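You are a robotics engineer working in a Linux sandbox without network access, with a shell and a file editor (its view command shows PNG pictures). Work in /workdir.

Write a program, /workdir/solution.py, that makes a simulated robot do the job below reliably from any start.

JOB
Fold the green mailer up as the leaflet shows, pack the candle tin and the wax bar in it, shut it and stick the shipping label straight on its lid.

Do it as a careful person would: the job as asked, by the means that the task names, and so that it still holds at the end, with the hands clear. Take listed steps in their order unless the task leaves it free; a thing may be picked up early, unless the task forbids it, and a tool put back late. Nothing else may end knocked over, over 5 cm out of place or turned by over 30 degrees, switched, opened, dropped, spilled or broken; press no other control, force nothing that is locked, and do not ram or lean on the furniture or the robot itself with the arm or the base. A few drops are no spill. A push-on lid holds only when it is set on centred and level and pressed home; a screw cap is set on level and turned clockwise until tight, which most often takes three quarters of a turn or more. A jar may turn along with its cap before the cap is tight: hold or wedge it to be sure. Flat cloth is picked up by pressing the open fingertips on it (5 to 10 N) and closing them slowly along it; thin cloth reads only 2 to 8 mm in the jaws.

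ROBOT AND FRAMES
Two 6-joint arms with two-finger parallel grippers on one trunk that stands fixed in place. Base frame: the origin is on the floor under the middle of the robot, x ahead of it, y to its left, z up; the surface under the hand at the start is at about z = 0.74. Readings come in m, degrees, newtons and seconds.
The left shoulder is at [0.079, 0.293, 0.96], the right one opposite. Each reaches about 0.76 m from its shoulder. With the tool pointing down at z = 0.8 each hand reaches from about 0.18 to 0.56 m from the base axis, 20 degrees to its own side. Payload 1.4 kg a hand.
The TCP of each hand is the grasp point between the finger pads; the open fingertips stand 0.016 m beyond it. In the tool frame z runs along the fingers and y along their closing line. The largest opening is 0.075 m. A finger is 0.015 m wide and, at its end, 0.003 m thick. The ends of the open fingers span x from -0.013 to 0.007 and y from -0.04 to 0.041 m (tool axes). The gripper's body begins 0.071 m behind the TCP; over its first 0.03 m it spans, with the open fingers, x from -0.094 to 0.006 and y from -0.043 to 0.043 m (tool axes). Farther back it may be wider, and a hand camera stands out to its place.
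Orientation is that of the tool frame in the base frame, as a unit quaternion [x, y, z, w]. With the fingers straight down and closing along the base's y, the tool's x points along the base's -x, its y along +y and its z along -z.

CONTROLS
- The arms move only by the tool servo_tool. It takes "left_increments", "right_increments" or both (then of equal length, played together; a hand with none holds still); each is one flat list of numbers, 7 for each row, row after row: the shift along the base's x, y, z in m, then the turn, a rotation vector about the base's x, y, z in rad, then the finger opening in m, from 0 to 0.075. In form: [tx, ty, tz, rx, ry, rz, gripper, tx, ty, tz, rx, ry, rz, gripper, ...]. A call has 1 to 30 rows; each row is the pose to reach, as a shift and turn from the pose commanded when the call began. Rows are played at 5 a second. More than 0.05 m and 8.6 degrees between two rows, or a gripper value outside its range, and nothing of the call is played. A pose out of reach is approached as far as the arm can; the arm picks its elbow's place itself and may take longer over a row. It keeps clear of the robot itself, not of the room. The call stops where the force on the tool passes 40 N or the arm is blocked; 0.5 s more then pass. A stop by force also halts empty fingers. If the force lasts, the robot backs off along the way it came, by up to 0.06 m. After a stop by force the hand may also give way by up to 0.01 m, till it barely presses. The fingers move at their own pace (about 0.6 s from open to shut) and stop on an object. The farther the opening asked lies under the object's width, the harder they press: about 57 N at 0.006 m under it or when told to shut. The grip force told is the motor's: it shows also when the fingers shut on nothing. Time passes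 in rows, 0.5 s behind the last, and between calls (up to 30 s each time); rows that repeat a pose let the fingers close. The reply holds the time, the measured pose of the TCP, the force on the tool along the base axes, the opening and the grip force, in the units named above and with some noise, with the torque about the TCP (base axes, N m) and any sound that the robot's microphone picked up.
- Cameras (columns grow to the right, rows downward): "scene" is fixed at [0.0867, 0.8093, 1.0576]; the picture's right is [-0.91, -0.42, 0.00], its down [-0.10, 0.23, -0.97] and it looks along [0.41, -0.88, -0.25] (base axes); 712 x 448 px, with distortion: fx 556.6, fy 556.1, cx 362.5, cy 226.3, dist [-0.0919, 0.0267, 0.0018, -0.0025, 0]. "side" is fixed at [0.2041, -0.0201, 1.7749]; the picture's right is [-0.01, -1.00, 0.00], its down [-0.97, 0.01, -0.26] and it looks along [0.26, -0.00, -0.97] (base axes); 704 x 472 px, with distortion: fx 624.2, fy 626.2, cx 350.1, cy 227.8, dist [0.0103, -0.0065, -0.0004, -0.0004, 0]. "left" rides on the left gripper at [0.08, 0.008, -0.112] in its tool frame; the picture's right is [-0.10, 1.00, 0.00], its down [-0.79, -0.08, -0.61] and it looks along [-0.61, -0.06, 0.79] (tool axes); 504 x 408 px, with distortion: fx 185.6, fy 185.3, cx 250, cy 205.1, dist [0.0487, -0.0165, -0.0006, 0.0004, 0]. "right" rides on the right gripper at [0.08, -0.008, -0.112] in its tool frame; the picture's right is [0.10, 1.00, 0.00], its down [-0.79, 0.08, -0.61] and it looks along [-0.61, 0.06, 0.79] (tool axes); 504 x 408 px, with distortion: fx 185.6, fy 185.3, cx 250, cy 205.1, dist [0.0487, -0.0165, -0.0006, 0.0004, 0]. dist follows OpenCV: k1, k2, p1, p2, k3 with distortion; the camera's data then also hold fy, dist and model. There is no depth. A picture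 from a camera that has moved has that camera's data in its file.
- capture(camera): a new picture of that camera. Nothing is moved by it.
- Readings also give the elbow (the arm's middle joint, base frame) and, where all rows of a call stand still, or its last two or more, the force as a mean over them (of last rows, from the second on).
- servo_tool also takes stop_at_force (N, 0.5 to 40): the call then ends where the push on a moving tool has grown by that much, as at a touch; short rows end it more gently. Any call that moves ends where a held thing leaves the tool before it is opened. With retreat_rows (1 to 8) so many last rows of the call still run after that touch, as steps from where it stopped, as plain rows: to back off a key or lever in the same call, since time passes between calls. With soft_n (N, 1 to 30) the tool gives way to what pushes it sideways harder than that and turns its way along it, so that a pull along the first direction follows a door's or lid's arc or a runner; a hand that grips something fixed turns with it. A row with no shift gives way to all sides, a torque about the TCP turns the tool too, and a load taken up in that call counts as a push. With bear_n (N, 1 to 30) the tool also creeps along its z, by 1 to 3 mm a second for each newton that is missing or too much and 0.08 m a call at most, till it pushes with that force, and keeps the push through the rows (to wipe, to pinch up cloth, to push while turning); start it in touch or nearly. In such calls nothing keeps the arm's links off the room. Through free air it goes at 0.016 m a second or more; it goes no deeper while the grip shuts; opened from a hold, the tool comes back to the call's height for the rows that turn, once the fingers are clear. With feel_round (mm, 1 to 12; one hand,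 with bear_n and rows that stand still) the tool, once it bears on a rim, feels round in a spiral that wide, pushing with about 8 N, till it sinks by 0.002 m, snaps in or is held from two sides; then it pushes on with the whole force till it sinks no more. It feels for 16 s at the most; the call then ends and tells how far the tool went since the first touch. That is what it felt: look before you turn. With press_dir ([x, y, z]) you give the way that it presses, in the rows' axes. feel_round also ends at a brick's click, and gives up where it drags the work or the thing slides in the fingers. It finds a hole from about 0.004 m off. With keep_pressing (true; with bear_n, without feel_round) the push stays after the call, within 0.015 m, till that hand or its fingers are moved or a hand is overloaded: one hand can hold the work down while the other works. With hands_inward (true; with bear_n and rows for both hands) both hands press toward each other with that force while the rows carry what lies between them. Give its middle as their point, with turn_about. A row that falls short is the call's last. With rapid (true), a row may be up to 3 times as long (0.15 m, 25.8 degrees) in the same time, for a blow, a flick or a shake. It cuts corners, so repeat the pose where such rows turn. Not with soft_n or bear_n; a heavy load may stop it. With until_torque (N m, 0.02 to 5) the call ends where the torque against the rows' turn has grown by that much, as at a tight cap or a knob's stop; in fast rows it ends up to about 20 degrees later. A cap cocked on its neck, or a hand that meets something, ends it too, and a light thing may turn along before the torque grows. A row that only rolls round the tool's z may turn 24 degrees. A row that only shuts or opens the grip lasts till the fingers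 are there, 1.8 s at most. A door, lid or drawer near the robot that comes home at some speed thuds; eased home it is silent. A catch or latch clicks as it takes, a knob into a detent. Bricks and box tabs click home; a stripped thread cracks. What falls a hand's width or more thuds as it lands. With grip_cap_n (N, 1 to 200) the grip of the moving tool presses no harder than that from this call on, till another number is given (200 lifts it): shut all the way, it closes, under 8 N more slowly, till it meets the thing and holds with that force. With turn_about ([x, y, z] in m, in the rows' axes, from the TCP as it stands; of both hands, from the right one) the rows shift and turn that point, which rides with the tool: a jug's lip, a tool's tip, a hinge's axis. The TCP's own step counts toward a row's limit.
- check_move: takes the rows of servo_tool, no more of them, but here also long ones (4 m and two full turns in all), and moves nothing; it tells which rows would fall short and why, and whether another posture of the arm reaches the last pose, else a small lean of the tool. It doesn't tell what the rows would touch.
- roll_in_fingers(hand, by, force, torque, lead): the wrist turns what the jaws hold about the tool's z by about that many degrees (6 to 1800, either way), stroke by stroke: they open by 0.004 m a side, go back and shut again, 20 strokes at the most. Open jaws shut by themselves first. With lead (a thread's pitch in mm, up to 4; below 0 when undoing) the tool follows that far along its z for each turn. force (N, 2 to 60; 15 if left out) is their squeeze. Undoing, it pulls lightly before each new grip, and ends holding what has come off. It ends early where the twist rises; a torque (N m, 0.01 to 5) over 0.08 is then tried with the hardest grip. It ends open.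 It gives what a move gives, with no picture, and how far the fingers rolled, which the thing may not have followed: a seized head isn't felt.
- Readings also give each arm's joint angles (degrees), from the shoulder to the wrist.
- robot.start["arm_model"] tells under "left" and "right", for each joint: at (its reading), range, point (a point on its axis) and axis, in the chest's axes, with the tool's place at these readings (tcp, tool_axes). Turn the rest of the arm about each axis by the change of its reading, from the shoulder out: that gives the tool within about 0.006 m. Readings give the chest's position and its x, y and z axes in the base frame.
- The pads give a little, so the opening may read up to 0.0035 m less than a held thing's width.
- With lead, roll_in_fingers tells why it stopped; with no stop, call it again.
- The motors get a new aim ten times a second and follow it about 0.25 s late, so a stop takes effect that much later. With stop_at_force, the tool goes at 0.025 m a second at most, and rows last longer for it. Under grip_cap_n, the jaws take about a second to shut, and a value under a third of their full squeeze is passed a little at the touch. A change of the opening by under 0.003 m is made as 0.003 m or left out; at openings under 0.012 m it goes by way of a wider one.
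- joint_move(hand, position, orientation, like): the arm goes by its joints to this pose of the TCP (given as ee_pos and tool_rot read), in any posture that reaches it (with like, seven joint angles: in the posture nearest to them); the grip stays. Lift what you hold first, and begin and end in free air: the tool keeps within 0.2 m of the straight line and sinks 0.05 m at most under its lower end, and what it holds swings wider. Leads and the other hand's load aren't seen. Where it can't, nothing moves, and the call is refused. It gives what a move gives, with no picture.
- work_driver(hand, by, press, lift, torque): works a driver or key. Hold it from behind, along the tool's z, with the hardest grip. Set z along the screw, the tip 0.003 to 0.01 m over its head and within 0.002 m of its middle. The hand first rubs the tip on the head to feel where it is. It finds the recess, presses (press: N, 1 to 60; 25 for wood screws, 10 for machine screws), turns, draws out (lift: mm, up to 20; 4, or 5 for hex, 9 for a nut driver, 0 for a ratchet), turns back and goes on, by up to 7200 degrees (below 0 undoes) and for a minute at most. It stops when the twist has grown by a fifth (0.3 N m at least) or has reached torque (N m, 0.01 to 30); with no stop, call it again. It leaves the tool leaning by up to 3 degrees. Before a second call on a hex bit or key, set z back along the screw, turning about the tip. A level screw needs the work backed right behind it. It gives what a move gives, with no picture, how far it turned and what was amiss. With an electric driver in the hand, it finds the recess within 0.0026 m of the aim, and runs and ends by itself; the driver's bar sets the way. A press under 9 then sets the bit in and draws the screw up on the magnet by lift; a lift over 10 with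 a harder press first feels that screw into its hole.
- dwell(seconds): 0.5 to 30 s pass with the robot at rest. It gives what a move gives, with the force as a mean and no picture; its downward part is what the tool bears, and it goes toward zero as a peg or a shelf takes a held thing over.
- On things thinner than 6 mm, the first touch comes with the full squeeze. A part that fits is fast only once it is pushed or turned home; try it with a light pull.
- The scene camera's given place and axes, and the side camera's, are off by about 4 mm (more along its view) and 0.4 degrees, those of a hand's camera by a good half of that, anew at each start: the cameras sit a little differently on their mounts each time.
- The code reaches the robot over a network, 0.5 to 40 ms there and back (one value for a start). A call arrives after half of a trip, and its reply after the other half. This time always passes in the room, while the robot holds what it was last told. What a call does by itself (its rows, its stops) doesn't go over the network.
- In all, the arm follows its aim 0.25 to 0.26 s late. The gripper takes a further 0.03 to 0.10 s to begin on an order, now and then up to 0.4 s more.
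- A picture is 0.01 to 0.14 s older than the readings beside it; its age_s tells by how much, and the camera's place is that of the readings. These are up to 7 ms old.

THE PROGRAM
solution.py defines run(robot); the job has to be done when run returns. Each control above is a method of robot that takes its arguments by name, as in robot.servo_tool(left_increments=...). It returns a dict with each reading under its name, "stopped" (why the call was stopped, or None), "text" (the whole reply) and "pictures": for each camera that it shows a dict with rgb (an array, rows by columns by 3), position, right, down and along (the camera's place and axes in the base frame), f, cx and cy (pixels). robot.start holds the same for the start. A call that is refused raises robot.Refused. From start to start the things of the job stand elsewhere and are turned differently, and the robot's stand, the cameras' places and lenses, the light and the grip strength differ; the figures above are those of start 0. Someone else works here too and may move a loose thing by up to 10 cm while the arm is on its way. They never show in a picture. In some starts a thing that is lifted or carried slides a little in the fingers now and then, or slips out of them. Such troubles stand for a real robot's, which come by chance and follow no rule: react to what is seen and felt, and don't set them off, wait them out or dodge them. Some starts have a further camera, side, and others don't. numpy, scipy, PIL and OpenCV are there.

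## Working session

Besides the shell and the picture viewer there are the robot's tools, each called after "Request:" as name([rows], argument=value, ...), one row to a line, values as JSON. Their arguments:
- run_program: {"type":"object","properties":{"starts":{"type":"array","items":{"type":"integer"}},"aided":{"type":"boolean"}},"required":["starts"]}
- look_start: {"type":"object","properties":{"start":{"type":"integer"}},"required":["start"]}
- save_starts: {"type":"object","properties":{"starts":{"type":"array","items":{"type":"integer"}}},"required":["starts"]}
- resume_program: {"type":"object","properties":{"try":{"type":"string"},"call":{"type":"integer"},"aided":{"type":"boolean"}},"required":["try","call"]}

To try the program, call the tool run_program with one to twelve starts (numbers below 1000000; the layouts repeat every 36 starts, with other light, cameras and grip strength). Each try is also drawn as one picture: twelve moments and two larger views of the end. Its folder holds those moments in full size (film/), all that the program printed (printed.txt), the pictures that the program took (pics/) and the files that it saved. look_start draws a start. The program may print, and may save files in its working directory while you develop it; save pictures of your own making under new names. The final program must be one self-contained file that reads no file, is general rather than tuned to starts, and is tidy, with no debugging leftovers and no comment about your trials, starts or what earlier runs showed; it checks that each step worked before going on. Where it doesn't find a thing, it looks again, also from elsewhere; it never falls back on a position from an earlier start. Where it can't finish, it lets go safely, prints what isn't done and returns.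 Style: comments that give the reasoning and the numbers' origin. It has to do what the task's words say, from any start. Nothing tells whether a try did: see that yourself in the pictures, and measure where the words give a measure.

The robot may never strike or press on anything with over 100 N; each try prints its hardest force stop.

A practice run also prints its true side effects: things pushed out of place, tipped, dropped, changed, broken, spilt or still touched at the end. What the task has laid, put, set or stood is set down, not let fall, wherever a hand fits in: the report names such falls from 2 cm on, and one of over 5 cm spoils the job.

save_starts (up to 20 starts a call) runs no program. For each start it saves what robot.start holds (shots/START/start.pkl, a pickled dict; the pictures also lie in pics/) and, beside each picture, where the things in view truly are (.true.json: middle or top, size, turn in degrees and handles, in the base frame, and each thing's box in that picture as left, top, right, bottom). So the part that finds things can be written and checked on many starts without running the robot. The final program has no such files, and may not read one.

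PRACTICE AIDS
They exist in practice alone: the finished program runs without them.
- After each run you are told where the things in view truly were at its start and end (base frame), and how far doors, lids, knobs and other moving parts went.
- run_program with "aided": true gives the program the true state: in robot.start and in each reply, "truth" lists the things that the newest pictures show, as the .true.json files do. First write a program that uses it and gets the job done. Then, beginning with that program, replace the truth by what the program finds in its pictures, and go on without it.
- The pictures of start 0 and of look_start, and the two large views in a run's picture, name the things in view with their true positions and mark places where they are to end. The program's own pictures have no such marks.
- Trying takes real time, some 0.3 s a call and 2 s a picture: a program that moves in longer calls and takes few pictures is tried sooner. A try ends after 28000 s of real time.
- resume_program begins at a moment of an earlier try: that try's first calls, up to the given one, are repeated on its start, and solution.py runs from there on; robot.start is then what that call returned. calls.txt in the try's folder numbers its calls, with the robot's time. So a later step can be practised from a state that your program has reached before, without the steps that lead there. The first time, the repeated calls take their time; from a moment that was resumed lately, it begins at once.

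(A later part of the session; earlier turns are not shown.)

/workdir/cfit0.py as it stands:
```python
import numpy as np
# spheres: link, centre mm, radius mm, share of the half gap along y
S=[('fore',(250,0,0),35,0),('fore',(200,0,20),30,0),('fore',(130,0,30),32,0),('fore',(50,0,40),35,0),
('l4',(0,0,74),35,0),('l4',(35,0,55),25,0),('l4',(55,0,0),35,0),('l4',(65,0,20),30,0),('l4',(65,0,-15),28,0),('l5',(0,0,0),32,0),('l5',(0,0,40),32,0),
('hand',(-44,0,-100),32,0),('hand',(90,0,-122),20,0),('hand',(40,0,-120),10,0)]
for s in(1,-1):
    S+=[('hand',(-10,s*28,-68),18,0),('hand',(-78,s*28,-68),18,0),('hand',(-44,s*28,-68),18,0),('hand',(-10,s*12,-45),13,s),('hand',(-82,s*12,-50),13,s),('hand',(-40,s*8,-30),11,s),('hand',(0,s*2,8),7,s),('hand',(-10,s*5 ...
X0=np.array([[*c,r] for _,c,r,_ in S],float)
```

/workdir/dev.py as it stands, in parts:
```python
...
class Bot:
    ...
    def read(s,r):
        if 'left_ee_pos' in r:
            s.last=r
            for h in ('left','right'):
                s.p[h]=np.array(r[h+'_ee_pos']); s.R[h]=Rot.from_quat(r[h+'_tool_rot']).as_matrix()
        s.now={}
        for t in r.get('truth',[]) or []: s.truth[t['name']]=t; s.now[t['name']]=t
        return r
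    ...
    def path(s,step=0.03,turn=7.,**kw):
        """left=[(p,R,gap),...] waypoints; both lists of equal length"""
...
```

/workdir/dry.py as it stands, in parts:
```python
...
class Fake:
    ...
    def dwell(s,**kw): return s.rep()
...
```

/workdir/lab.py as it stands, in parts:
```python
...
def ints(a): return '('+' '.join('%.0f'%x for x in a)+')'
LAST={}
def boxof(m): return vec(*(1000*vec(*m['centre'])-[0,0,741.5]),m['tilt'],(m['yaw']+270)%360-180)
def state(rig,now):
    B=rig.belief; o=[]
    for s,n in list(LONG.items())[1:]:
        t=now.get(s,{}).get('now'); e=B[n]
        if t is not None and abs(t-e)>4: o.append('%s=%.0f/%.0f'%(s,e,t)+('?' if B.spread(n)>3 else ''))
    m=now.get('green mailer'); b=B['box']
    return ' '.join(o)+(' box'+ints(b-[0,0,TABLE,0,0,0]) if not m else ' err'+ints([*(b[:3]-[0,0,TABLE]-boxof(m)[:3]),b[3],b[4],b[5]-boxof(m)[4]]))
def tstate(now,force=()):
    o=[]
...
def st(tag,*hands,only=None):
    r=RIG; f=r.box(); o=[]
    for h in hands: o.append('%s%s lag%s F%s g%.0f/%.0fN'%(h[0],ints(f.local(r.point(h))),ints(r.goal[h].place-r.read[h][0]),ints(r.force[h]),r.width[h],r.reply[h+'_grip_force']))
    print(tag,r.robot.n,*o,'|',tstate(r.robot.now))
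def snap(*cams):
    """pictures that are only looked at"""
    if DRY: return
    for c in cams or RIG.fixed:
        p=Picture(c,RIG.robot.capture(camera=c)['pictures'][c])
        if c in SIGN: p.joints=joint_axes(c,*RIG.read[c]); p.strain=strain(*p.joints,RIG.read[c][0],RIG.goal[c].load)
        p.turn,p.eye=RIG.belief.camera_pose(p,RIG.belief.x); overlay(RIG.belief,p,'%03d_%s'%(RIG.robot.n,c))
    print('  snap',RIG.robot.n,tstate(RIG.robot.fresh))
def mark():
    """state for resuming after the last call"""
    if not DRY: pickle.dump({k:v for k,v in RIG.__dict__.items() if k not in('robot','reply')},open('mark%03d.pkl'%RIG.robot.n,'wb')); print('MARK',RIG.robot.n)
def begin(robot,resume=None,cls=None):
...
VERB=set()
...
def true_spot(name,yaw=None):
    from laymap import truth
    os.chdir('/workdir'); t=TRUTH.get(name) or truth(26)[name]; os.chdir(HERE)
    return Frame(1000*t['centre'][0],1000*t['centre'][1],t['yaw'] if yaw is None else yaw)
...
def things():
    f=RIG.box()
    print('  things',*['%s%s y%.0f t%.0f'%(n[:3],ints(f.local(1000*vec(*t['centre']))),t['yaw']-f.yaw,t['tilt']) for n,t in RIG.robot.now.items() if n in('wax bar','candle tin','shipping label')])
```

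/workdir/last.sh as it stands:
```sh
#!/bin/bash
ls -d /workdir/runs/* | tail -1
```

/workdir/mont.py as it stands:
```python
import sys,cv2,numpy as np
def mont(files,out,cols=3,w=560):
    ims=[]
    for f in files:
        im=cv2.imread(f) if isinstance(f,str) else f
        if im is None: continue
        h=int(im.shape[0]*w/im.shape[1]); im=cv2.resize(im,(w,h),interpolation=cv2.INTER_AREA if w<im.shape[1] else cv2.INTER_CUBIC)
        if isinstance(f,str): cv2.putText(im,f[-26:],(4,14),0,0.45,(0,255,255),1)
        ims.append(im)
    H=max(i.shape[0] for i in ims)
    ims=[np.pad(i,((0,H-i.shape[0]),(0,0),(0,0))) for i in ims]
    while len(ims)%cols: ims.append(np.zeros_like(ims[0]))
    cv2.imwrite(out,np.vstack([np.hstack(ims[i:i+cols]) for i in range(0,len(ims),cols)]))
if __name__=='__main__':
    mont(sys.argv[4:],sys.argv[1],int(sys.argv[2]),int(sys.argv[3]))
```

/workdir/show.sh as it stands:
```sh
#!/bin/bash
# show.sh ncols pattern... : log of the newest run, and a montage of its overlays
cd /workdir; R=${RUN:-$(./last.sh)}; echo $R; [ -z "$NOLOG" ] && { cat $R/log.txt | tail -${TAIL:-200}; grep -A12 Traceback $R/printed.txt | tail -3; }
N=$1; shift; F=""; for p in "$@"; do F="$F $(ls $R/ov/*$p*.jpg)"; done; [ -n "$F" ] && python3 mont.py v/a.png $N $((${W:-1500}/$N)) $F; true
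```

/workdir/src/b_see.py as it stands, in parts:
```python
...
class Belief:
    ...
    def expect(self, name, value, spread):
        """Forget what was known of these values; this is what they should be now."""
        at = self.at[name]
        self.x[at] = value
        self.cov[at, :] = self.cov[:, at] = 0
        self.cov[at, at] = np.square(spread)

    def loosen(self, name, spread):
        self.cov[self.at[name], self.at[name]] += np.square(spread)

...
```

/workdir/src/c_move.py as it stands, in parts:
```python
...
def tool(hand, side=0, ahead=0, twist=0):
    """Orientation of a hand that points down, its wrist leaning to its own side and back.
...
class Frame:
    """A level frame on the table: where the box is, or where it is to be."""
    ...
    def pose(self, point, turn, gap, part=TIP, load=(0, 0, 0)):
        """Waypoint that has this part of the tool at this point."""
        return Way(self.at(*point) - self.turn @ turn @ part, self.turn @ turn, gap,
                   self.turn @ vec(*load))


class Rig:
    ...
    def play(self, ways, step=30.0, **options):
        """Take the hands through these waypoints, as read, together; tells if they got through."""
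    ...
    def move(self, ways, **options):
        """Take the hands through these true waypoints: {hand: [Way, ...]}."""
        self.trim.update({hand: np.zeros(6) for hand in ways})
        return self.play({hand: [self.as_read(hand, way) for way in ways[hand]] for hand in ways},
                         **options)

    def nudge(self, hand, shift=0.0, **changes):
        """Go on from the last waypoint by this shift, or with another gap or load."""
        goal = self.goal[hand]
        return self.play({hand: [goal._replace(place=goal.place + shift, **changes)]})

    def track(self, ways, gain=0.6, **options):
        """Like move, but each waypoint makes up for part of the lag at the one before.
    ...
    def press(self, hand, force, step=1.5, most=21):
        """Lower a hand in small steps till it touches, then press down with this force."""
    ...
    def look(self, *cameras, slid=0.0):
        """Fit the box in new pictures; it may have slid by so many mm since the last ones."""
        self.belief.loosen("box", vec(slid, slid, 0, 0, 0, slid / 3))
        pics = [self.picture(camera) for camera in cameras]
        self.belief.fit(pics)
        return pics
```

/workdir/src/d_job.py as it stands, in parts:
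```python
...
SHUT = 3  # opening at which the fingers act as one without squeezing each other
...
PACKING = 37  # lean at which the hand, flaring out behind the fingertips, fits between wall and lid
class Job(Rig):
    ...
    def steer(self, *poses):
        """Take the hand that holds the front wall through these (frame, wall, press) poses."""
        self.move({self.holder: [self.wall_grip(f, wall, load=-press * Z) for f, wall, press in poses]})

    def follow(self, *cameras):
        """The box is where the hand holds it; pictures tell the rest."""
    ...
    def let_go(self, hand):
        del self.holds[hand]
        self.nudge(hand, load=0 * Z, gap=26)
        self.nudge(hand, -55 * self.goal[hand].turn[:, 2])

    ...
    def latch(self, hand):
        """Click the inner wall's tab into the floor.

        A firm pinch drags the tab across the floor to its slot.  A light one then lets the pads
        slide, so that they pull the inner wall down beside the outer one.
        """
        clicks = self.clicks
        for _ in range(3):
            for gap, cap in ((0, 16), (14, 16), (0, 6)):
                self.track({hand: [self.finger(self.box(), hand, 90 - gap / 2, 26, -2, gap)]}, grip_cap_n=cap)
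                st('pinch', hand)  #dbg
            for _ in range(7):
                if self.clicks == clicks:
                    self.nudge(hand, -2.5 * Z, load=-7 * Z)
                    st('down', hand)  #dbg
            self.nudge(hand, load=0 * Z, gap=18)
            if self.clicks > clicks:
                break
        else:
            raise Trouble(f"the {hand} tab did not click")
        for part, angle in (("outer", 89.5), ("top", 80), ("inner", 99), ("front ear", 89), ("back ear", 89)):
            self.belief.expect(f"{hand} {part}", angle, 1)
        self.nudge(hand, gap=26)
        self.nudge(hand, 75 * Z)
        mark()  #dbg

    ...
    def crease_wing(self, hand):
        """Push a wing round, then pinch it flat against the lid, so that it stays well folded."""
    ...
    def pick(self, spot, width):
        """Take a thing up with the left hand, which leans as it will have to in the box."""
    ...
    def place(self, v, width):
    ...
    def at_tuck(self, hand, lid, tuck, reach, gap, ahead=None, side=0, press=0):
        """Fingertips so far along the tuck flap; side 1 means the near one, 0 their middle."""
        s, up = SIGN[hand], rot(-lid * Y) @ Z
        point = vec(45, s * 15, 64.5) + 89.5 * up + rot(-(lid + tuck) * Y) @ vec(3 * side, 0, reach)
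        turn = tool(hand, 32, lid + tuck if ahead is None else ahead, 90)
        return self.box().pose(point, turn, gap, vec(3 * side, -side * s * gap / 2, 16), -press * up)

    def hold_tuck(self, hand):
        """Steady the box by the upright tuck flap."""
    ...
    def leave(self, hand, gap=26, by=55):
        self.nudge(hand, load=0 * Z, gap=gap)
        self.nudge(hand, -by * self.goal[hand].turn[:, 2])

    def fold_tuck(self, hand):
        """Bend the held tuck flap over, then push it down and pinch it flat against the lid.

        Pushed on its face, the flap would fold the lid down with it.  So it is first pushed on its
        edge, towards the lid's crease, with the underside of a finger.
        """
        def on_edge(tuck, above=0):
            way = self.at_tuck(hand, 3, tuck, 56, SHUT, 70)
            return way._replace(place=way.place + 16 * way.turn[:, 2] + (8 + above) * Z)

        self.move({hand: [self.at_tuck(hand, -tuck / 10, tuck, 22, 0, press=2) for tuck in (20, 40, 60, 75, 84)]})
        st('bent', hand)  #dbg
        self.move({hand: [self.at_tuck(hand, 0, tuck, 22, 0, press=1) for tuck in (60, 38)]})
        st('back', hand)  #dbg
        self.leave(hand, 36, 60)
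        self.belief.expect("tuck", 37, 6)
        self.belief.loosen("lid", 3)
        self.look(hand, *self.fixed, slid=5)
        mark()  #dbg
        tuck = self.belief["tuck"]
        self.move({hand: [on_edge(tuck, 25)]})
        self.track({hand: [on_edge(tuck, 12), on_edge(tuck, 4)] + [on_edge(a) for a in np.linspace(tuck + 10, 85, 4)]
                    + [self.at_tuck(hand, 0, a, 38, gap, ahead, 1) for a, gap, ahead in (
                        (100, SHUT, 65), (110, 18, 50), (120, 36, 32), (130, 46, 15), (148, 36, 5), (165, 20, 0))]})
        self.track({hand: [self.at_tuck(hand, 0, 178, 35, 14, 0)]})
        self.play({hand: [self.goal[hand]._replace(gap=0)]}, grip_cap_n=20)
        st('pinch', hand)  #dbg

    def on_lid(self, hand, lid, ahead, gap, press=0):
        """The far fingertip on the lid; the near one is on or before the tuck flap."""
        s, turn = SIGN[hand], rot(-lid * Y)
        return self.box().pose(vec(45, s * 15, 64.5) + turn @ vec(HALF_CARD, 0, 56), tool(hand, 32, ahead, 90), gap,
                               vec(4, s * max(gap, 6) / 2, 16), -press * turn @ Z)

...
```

Request:
resume_program(try="074_start26", call=457, aided=true)

```text
start 26: the program ran to its end; ended at 432 s after 22 calls; force stops 0; side effects: none; picture: runs/075_start26/film.png
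truly, at the start (base frame, m): green mailer middle [0.326, 0.017, 0.741], turned -88.0 degrees; candle tin middle [0.334, 0.46, 0.75], turned 85.0 degrees; green mailer inside top [0.33, 0.017, 0.743], turned -88.0 degrees; wax bar middle [0.411, 0.292, 0.749], turned -117.0 degrees; shipping label middle [0.444, -0.267, 0.815], turned -67.0 degrees; green mailer left inner wall middle [0.319, 0.211, 0.741], turned to -0.0 degrees (shut 90.0, open 0.0); green mailer right front ear middle [0.254, -0.096, 0.741], turned to -0.0 degrees (shut 90.0, open 0.0); green mailer left wall top middle [0.32, 0.177, 0.741], turned to -0.0 degrees (shut 90.0, open 0.0); green mailer right outer wall middle [0.331, -0.108, 0.741], turned to -0.0 degrees (shut 90.0, open 0.0); green mailer front wall middle [0.249, 0.014, 0.741], turned to 0.0 degrees (shut 90.0, open 0.0); green mailer right wall top middle [0.332, -0.143, 0.741], turned to -0.0 degrees (shut 90.0, open 0.0); green mailer left outer wall middle [0.322, 0.142, 0.741], turned to -0.0 degrees (shut 90.0, open 0.0); green mailer right inner wall middle [0.334, -0.177, 0.741], turned to -0.0 degrees (shut 90.0, open 0.0); green mailer right back ear middle [0.407, -0.09, 0.741], turned to 0.0 degrees (shut 90.0, open 0.0); green mailer left front ear middle [0.246, 0.124, 0.741], turned to -0.0 degrees (shut 90.0, open 0.0); green mailer left back ear middle [0.399, 0.13, 0.741], turned to 0.0 degrees (shut 90.0, open 0.0)
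truly, at the end (base frame, m): green mailer middle [0.407, 0.066, 0.741], turned -95.0 degrees; candle tin middle [0.393, 0.031, 0.753], turned 35.0 degrees; shipping label middle [0.445, -0.268, 0.815], turned -67.0 degrees; green mailer tuck flap middle [0.377, 0.069, 0.849], turned to 102.7 degrees (shut 90.0, open 0.0); green mailer lid middle [0.423, 0.065, 0.838], turned to 39.9 degrees (shut 90.0, open 0.0); green mailer left lid wing middle [0.414, 0.148, 0.823], turned to 89.7 degrees (shut 90.0, open 0.0); green mailer left wall top middle [0.416, 0.156, 0.805], turned to 80.0 degrees (shut 90.0, open 0.0); green mailer front wall middle [0.361, 0.071, 0.773], turned to 89.4 degrees (shut 90.0, open 0.0); green mailer right lid wing middle [0.399, -0.014, 0.823], turned to 93.3 degrees (shut 90.0, open 0.0); green mailer left inner wall middle [0.416, 0.152, 0.775], turned to 99.2 degrees (shut 90.0, open 0.0); green mailer back wall middle [0.453, 0.062, 0.773], turned to 91.2 degrees (shut 90.0, open 0.0); green mailer left outer wall middle [0.416, 0.159, 0.773], turned to 89.6 degrees (shut 90.0, open 0.0); green mailer right wall top middle [0.399, -0.024, 0.805], turned to 79.8 degrees (shut 90.0, open 0.0); green mailer right outer wall middle [0.398, -0.027, 0.773], turned to 89.6 degrees (shut 90.0, open 0.0); green mailer right inner wall middle [0.399, -0.02, 0.775], turned to 99.4 degrees (shut 90.0, open 0.0); label feeder middle [0.485, -0.251, 0.777], turned -67.0 degrees
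truly, parts that move: green mailer left inner wall turns from 90 (shut) to 0 (open) degrees: -0 at the start, -0 to 99.2 on the way, 99.2 at the end; green mailer right front ear turns from 90 (shut) to 0 (open) degrees: -0 at the start, -0 to -0 on the way, -0 at the end; green mailer left wall top turns from 90 (shut) to 0 (open) degrees: -0 at the start, -0 to 80 on the way, 80 at the end; green mailer right outer wall turns from 90 (shut) to 0 (open) degrees: -0 at the start, -0 to 89.7 on the way, 89.6 at the end; green mailer front wall turns from 90 (shut) to 0 (open) degrees: 0 at the start, 0 to 90.6 on the way, 89.4 at the end; green mailer right wall top turns from 90 (shut) to 0 (open) degrees: -0 at the start, -0 to 79.8 on the way, 79.8 at the end; green mailer left outer wall turns from 90 (shut) to 0 (open) degrees: -0 at the start, -0 to 89.6 on the way, 89.6 at the end; green mailer right inner wall turns from 90 (shut) to 0 (open) degrees: -0 at the start, -0 to 99.4 on the way, 99.4 at the end
```

```bash
cd /workdir; ./show.sh 3
```

```text
/workdir/runs/075_start26
  see 460 shut:447 422  err(0 4 0 0 -0 1) tuck=172 lid=5 Lwing=90 Rwing=93 B=91 Ltop=80 Rtop=80 Lin=99 Lout=90 Rout=90 F=90 (426 63 -0 0 -6)
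lid 461 l(1 13 103) lag(3 -1 4) F(-1 -1 3) g7/39N | lid=44 Lfe=89 (422 66 0 0 -5)
  see 464 shut:451 357  err(1 2 -1 0 -0 0) 
MARK 464
 t 465 l(3 12 103) F(2 -1 0) lid=41
 t 466 l(-2 11 102) F(3 -1 2) tuck=160
 t 467 l(-6 11 97) F(-1 1 4) tuck=146 Rin=99
 t 468 l(-8 9 92) F(-1 2 4) tuck=138
 t 469 l(-11 8 90) F(-0 1 8) tuck=119 lid=32 (419 65 -0 0 -5)
 t 470 l(-27 8 79) F(2 0 7) tuck=117 lid=49 (409 66 -0 0 -6)
 t 471 l(-33 9 70) F(1 -1 7) lid=70 tuck=111
shut 473 l(-29 6 70) lag(-0 -0 2) F(-0 1 13) g56/0N | lid=76
  snap 476 
MARK 476
up 478 l(-31 8 107) lag(-1 0 2) F(-0 -0 -2) g56/0N | tuck=103 lid=40
  snap 479 
```

```bash
cd /workdir; NOLOG=1 ./show.sh 2 462 474 475 476; tail -22 runs/075_start26/calls.txt | cut -c1-150 | sed -n 8,18p
```

```text
/workdir/runs/075_start26
465 421.2 s servo_tool
466 422.0 s servo_tool
467 423.2 s servo_tool
468 424.9 s servo_tool
469 426.0 s servo_tool
470 426.9 s servo_tool
471 428.2 s servo_tool
472 428.9 s servo_tool
473 429.6 s servo_tool
474 429.7 s capture
475 429.7 s capturels: cannot access '/workdir/runs/075_start26/ov/*462*.jpg': No such file or directory
```

View /workdir/v/a.png

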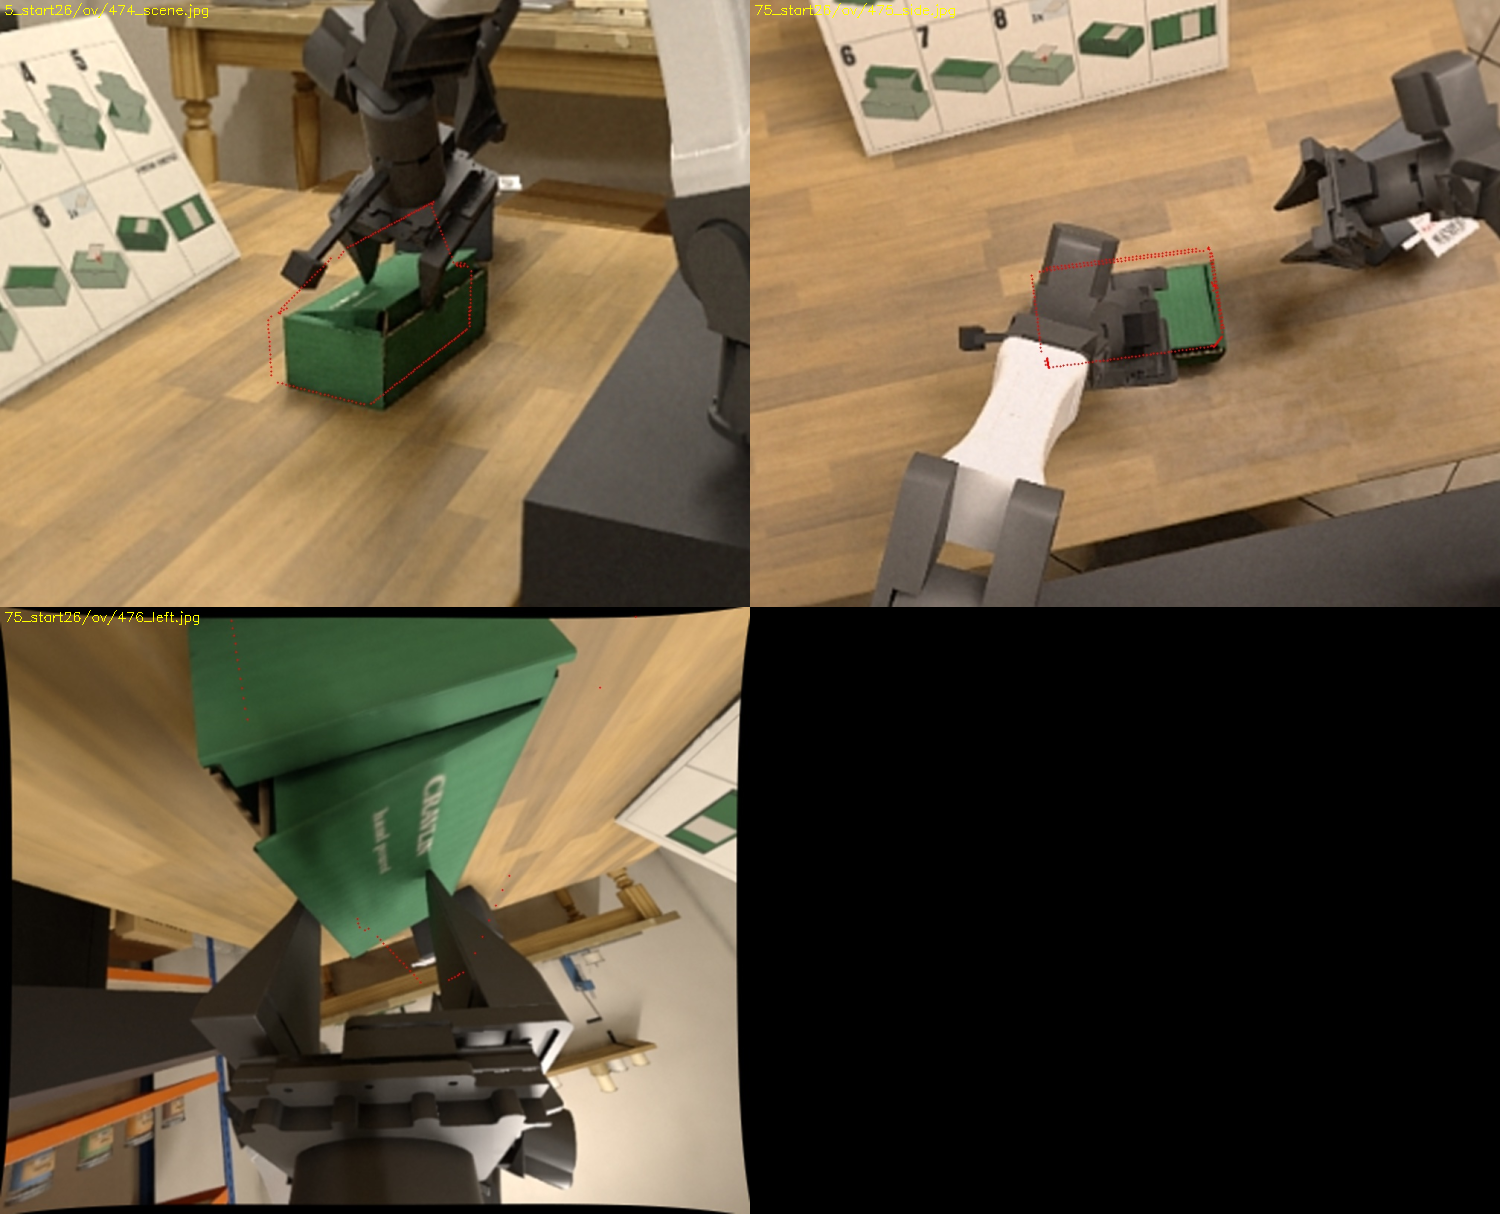

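```bash
cd /workdir
python3 - <<'EOF'
s=open('/workdir/src/d_job.py').read()
i=s.index('    def on_lid(')
s=s[:i]+'''    def on_lid(self, hand, lid, above=0, press=0):
        point = vec(45, SIGN[hand] * 50, 64.5) + rot(-lid * Y) @ vec(HALF_CARD + above, 0, 74)
        return self.box().pose(point, tool(hand, 22, 0), SHUT, vec(0, SIGN[hand] * 3, 16), -press * Z)

    def shut(self, hand):
        """Bring the lid down with the flap pinched under it, and let the flap open inside the box."""
        other = OTHER[hand]
        self.belief.expect("x", 460, 5)
        self.move({hand: [self.at_tuck(hand, lid, 176, 35, 0, lid, press=2) for lid in (42, 55, 66)]}, step=8)
        st('lid', hand)  #dbg
        self.belief.expect("lid", 64, 6)
        self.move({other: [self.box().pose((-10, SIGN[other] * v, z), tool(other, 22), SHUT) for v, z in ((130, 150), (60, 135))]})
        self.look(other, *self.fixed, slid=8)
        mark()  #dbg
        lid = self.belief["lid"]
        self.track({other: [self.on_lid(other, lid, above) for above in (15, 5, -1)]})
        st('on', L, R)  #dbg
        goal = self.goal[hand]
        self.nudge(hand, -7 * rot(-lid * self.box().v) @ self.box().u, gap=28, load=0 * Z)
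        st('open', L, R)  #dbg
        self.nudge(hand, -40 * goal.turn[:, 2])
        st('left', L, R)  #dbg
        self.track({other: [self.on_lid(other, lid, press=2) for lid in (74, 81, 87)]})
        self.press(other, 8)
        st('shut', other)  #dbg
'''
open('/workdir/src/d_job.py','w').write(s)
EOF
cat > solution.py <<'EOF'
import sys; sys.path.insert(0,'/workdir')
from lab import *
VERB.update(['shut'])
def run(robot):
    r=begin(robot,(75,464))
    try:
        r.shut(L); things(); snap('side',L); mark(); r.nudge(R,load=-15*Z); st("15",R); r.nudge(R,load=0*Z); r.nudge(R,40*Z); st("up",R); snap('scene')
    except Trouble as e: print(e)
EOF
python3 dry.py 26
```

```text
DRY shut:455 {'jl': (2, 0, [-33.0, 37.0, 154.0, -86.0, -7.0, 80.0])}
DRY shut:457 {'jl': (-4, 1, [-32.0, 33.0, 163.0, -92.0, -8.0, 80.0]), 'bl': (0, 1, '')}
DRY shut:459 {'jl': (-4, 0, [-32.0, 33.0, 163.0, -92.0, -8.0, 80.0]), 'bl': (0, 0, '')}
DRY shut:460 {'jl': (-4, 0, [-32.0, 33.0, 163.0, -92.0, -8.0, 80.0]), 'bl': (0, 0, '')}
DRY run:7 {'jl': (-4, 0, [-32.0, 33.0, 163.0, -92.0, -8.0, 80.0]), 'bl': (0, 1, '')}
calls 27
```

```bash
cd /workdir; python3 - <<'EOF'
s=open('/workdir/src/d_job.py').read()
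i=s.index('        goal = self.goal[hand]\n        self.nudge(hand, -7'); j=s.index("        st('left', L, R)")
s=s[:i]+'''        self.track({hand: [self.at_tuck(hand, lid, tuck, reach, gap, lid - back, 1) for tuck, reach, gap, back in (
            (145, 34, 28, 4), (112, 26, 38, 18), (65, 38, 38, 28))]})
'''+s[j:]
open('/workdir/src/d_job.py','w').write(s)
EOF
python3 dry.py 26
```

```text
calls 28
```

Request:
resume_program(try="075_start26", call=464, aided=true)

```text
start 26: the program ran to its end; ended at 439 s after 22 calls; force stops 0; side effects: sp mailer lid is still touched; picture: runs/076_start26/film.png
truly, at the start (base frame, m): green mailer middle [0.326, 0.017, 0.741], turned -88.0 degrees; candle tin middle [0.334, 0.46, 0.75], turned 85.0 degrees; green mailer inside top [0.33, 0.017, 0.743], turned -88.0 degrees; wax bar middle [0.411, 0.292, 0.749], turned -117.0 degrees; shipping label middle [0.444, -0.267, 0.815], turned -67.0 degrees; green mailer left inner wall middle [0.319, 0.211, 0.741], turned to -0.0 degrees (shut 90.0, open 0.0); green mailer right front ear middle [0.254, -0.096, 0.741], turned to -0.0 degrees (shut 90.0, open 0.0); green mailer left wall top middle [0.32, 0.177, 0.741], turned to -0.0 degrees (shut 90.0, open 0.0); green mailer right outer wall middle [0.331, -0.108, 0.741], turned to -0.0 degrees (shut 90.0, open 0.0); green mailer front wall middle [0.249, 0.014, 0.741], turned to 0.0 degrees (shut 90.0, open 0.0); green mailer right wall top middle [0.332, -0.143, 0.741], turned to -0.0 degrees (shut 90.0, open 0.0); green mailer left outer wall middle [0.322, 0.142, 0.741], turned to -0.0 degrees (shut 90.0, open 0.0); green mailer right inner wall middle [0.334, -0.177, 0.741], turned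 to -0.0 degrees (shut 90.0, open 0.0); green mailer right back ear middle [0.407, -0.09, 0.741], turned to 0.0 degrees (shut 90.0, open 0.0); green mailer left front ear middle [0.246, 0.124, 0.741], turned to -0.0 degrees (shut 90.0, open 0.0); green mailer left back ear middle [0.399, 0.13, 0.741], turned to 0.0 degrees (shut 90.0, open 0.0)
truly, at the end (base frame, m): green mailer middle [0.467, 0.065, 0.741], turned -103.0 degrees; candle tin middle [0.447, 0.031, 0.753], turned 27.0 degrees; wax bar middle [0.472, 0.098, 0.752], turned 168.0 degrees; shipping label middle [0.445, -0.268, 0.815], turned -67.0 degrees; green mailer tuck flap middle [0.431, 0.073, 0.825], turned to 109.6 degrees (shut 90.0, open 0.0); green mailer right lid wing middle [0.445, -0.013, 0.809], turned to 93.3 degrees (shut 90.0, open 0.0); green mailer front wall middle [0.422, 0.075, 0.773], turned to 90.5 degrees (shut 90.0, open 0.0); green mailer lid middle [0.474, 0.063, 0.828], turned to 56.7 degrees (shut 90.0, open 0.0); green mailer right wall top middle [0.447, -0.023, 0.805], turned to 79.8 degrees (shut 90.0, open 0.0); green mailer left lid wing middle [0.481, 0.146, 0.809], turned to 89.7 degrees (shut 90.0, open 0.0); green mailer right inner wall middle [0.448, -0.019, 0.775], turned to 99.4 degrees (shut 90.0, open 0.0); green mailer right outer wall middle [0.446, -0.026, 0.773], turned to 89.6 degrees (shut 90.0, open 0.0); green mailer left wall top middle [0.487, 0.153, 0.805], turned to 80.0 degrees (shut 90.0, open 0.0); green mailer left front ear middle [0.462, 0.159, 0.771], turned to 89.4 degrees (shut 90.0, open 0.0); green mailer left inner wall middle [0.486, 0.149, 0.775], turned to 99.2 degrees (shut 90.0, open 0.0); green mailer left outer wall middle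 [0.488, 0.156, 0.773], turned to 89.6 degrees (shut 90.0, open 0.0)
truly, parts that move: green mailer left inner wall turns from 90 (shut) to 0 (open) degrees: -0 at the start, -0 to 99.2 on the way, 99.2 at the end; green mailer right front ear turns from 90 (shut) to 0 (open) degrees: -0 at the start, -0 to -0 on the way, -0 at the end; green mailer left wall top turns from 90 (shut) to 0 (open) degrees: -0 at the start, -0 to 80 on the way, 80 at the end; green mailer right outer wall turns from 90 (shut) to 0 (open) degrees: -0 at the start, -0 to 89.7 on the way, 89.6 at the end; green mailer front wall turns from 90 (shut) to 0 (open) degrees: 0 at the start, 0 to 90.6 on the way, 90.5 at the end; green mailer right wall top turns from 90 (shut) to 0 (open) degrees: -0 at the start, -0 to 79.8 on the way, 79.8 at the end; green mailer left outer wall turns from 90 (shut) to 0 (open) degrees: -0 at the start, -0 to 89.6 on the way, 89.6 at the end; green mailer right inner wall turns from 90 (shut) to 0 (open) degrees: -0 at the start, -0 to 99.4 on the way, 99.4 at the end
```

```bash
cd /workdir; ./show.sh 3
```

```text
/workdir/runs/076_start26
lid 465 l(-8 16 81) lag(2 -1 4) F(1 -0 3) g7/38N | tuck=172 lid=68 F=90 Lwing=90 Ltop=80 Lin=99 B=91 Lfe=89 Lout=90 Rwing=93 Rtop=80 Rin=99 (462 69 0 0 -5)
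  see 469 shut:449 451  err(0 3 -1 0 -0 0) Rout=90
MARK 469
 t 470 r(-21 -49 112) F(-0 -1 1) 
 t 471 r(-23 -48 99) F(-1 -1 1) 
 t 472 r(-23 -46 95) F(4 1 4) 
on 472 l(-10 13 81) lag(2 -1 3) F(0 -1 2) g7/38N r(-23 -46 95) lag(3 0 -1) F(4 1 4) g3/0N | 
 t 473 l(-20 14 76) F(0 0 -6) tuck=138
 t 474 l(-26 13 95) F(-0 -1 -3) tuck=106 (470 67 -0 0 -12)
 t 475 l(-50 12 92) F(0 0 -3) 
left 475 l(-50 12 92) lag(-4 -1 -4) F(0 0 -3) g38/0N r(-19 -44 95) lag(-0 -2 -1) F(3 1 2) g3/0N | 
 t 476 r(-24 -46 84) F(4 3 2) tuck=104 lid=76
 t 477 r(-26 -46 80) F(5 3 4) lid=79
 t 478 r(-26 -46 78) F(-2 -6 10) 
shut 480 r(-26 -45 79) lag(0 1 1) F(5 -1 16) g3/0N | 
  things can(-11 -42 13) y33 t1 wax(9 27 12) y174 t0 shi(11 -340 75) y-62 t0
  snap 482 
MARK 482
15 483 r(-27 -45 79) lag(2 2 4) F(1 -5 24) g3/0N | 
up 485 r(-23 -44 114) lag(-4 -2 3) F(1 -0 -2) g3/0N | tuck=110 lid=57 (467 65 -0 0 -13)
  snap 486 
```

```bash
cd /workdir
python3 - <<'EOF'
s=open('/workdir/src/d_job.py').read()
s=s.replace('''(148, 36, 5), (165, 20, 0))]})
        self.track({hand: [self.at_tuck(hand, 0, 178, 35, 14, 0)]})
        self.play({hand: [self.goal[hand]._replace(gap=0)]}, grip_cap_n=20)
        st('pinch', hand)  #dbg
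''','''(142, 34, 5))]})
        self.track({hand: [self.clasp(hand, 0)]})
        st('pinch', hand)  #dbg
''').replace("self.at_tuck(hand, 0, tuck, 22, 0, press=1) for tuck in (60, 38)]})","self.at_tuck(hand, 0, tuck, 22, 0, press=4) for tuck in (60, 38)]}, step=5)")
s=s.replace('''    def on_lid(''','''    def clasp(self, hand, lid, press=0):
        """The jaws round the lid and the tuck flap, which they keep folded by 155 degrees."""
        turn = rot(-lid * Y)
        return self.box().pose(vec(45, SIGN[hand] * 15, 64.5) + turn @ vec(-7, 0, 57), tool(hand, 32, lid, 90), 17,
                               load=-press * turn @ Z)

    def on_lid(''')
s=s.replace('''        self.belief.expect("x", 460, 5)
        self.move({hand: [self.at_tuck(hand, lid, 176, 35, 0, lid, press=2) for lid in (42, 55, 66)]}, step=8)
''','''        self.belief.expect("tuck", 155, 4)
        self.belief.loosen("lid", 6)
        self.look(hand, *self.fixed, slid=8)
        mark()  #dbg
        self.track({hand: [self.clasp(hand, lid, 2) for lid in (0, 15, 30, 42, 55, 65)]}, step=8)
''').replace("(145, 34, 28, 4), (112, 26, 38, 18)","(135, 34, 30, 6), (108, 26, 38, 18)")
s=s.replace('''        st('pinch', hand)  #dbg
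        self.track({hand: [self.at_wing''','''        st('pinch', hand)  #dbg
        if hand == L: self.robot.dwell(seconds=15)  #dbg
        self.track({hand: [self.at_wing''')
open('/workdir/src/d_job.py','w').write(s)
s=open('/workdir/lab.py').read()
s=s.replace('''    return ' '.join(o)
def line():''','''    for n in ('candle tin','wax bar'):
        if m and n in now:
            b=boxof(m); p=(rot(-b[4]*Z)@(1000*vec(*now[n]['centre'])-[b[0],b[1],743]))
            if abs(p[1])<90 and np.abs(p[:2]-LAST.get(n,0)).max()>2.5: LAST[n]=p[:2]; o.append(n[:3]+ints(p[:2]))
    return ' '.join(o)
def line():''')
open('/workdir/lab.py','w').write(s)
EOF
cat > solution.py <<'EOF'
import sys; sys.path.insert(0,'/workdir')
from lab import *
VERB.update(['fold_tuck','shut'])
def run(robot):
    r=begin(robot,(70,299))
    try:
        r.move({R:[Frame(330,-230).pose((0,0,160),tool(R,20),SHUT)]})
        r.steer((Frame(455,20),91,3)); r.follow(); r.let_go(L); r.move({L:[Frame(340,200).pose((0,0,130),tool(L,10,20,20),75)]}); r.look(L,*r.fixed,slid=4); mark()
        r.pick(true_spot('candle tin',45),54); r.place(-28,54)
        r.move({L:[r.box().pose((-50,190,130),tool(L,0,PACKING),75)]})
        r.pick(true_spot('wax bar',63),40); r.place(35,40); mark()
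        f=r.box(); r.move({L:[f.pose((-30,33,180),tool(L,0,30),30),f.pose((-30,160,200),tool(L,30,10,45),30)]})
        r.move({R:[f.pose((0,-150,250),tool(R,30,0,60),30)]})
        r.hold_tuck(R); r.crease_wing(L); r.leave(R); r.move({R:[f.pose((40,-170,220),tool(R,40,0,90),30)]})
        r.move({L:[f.pose((40,150,235),tool(L,35,15,90),30)]})
        r.hold_tuck(L); r.crease_wing(R); mark(); r.fold_tuck(L)
        r.shut(L); snap('side',L); mark(); r.nudge(R,load=-15*Z); st("15",R); r.nudge(R,load=0*Z); r.nudge(R,40*Z); st("up",R); snap('scene')
    except Trouble as e: print(e)
EOF
python3 dry.py 26
```

```text
DRY hold_tuck:399 {'jr': (-10, 4, [30.0, 59.0, 14.0, 88.0, 28.0, -59.0])}
DRY hold_tuck:401 {'jr': (-2, 0, [30.0, 60.0, 14.0, 87.0, 28.0, -59.0])}
calls 174
```

```bash
cd /workdir; ls; wc -l src/*.py lab.py; cat solution.py
```

```text
__pycache__
armfit.py
armfit2.py
cfit.py
cfit0.py
crops.py
dev.py
dry.py
exp_a.py
exp_b.py
exp_c.py
geo.py
ident.py
kin.py
kin0.py
lab.py
last.sh
lay.py
laymap.py
mont.py
pics
pnp0.py
replay.py
resid.py
runs
shots
show.sh
solution.py
spheres.pkl
src
start0
summ.py
t_fric.py
t_see.py
t_stiff.py
tips.py
v
  181 src/a_model.py
  274 src/b_see.py
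  174 src/c_move.py
  468 src/d_job.py
  104 lab.py
 1201 total
import sys; sys.path.insert(0,'/workdir')
from lab import *
VERB.update(['fold_tuck','shut'])
def run(robot):
    r=begin(robot,(70,299))
    try:
        r.move({R:[Frame(330,-230).pose((0,0,160),tool(R,20),SHUT)]})
        r.steer((Frame(455,20),91,3)); r.follow(); r.let_go(L); r.move({L:[Frame(340,200).pose((0,0,130),tool(L,10,20,20),75)]}); r.look(L,*r.fixed,slid=4); mark()
        r.pick(true_spot('candle tin',45),54); r.place(-28,54)
        r.move({L:[r.box().pose((-50,190,130),tool(L,0,PACKING),75)]})
        r.pick(true_spot('wax bar',63),40); r.place(35,40); mark()
        f=r.box(); r.move({L:[f.pose((-30,33,180),tool(L,0,30),30),f.pose((-30,160,200),tool(L,30,10,45),30)]})
        r.move({R:[f.pose((0,-150,250),tool(R,30,0,60),30)]})
        r.hold_tuck(R); r.crease_wing(L); r.leave(R); r.move({R:[f.pose((40,-170,220),tool(R,40,0,90),30)]})
        r.move({L:[f.pose((40,150,235),tool(L,35,15,90),30)]})
        r.hold_tuck(L); r.crease_wing(R); mark(); r.fold_tuck(L)
        r.shut(L); snap('side',L); mark(); r.nudge(R,load=-15*Z); st("15",R); r.nudge(R,load=0*Z); r.nudge(R,40*Z); st("up",R); snap('scene')
    except Trouble as e: print(e)
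```

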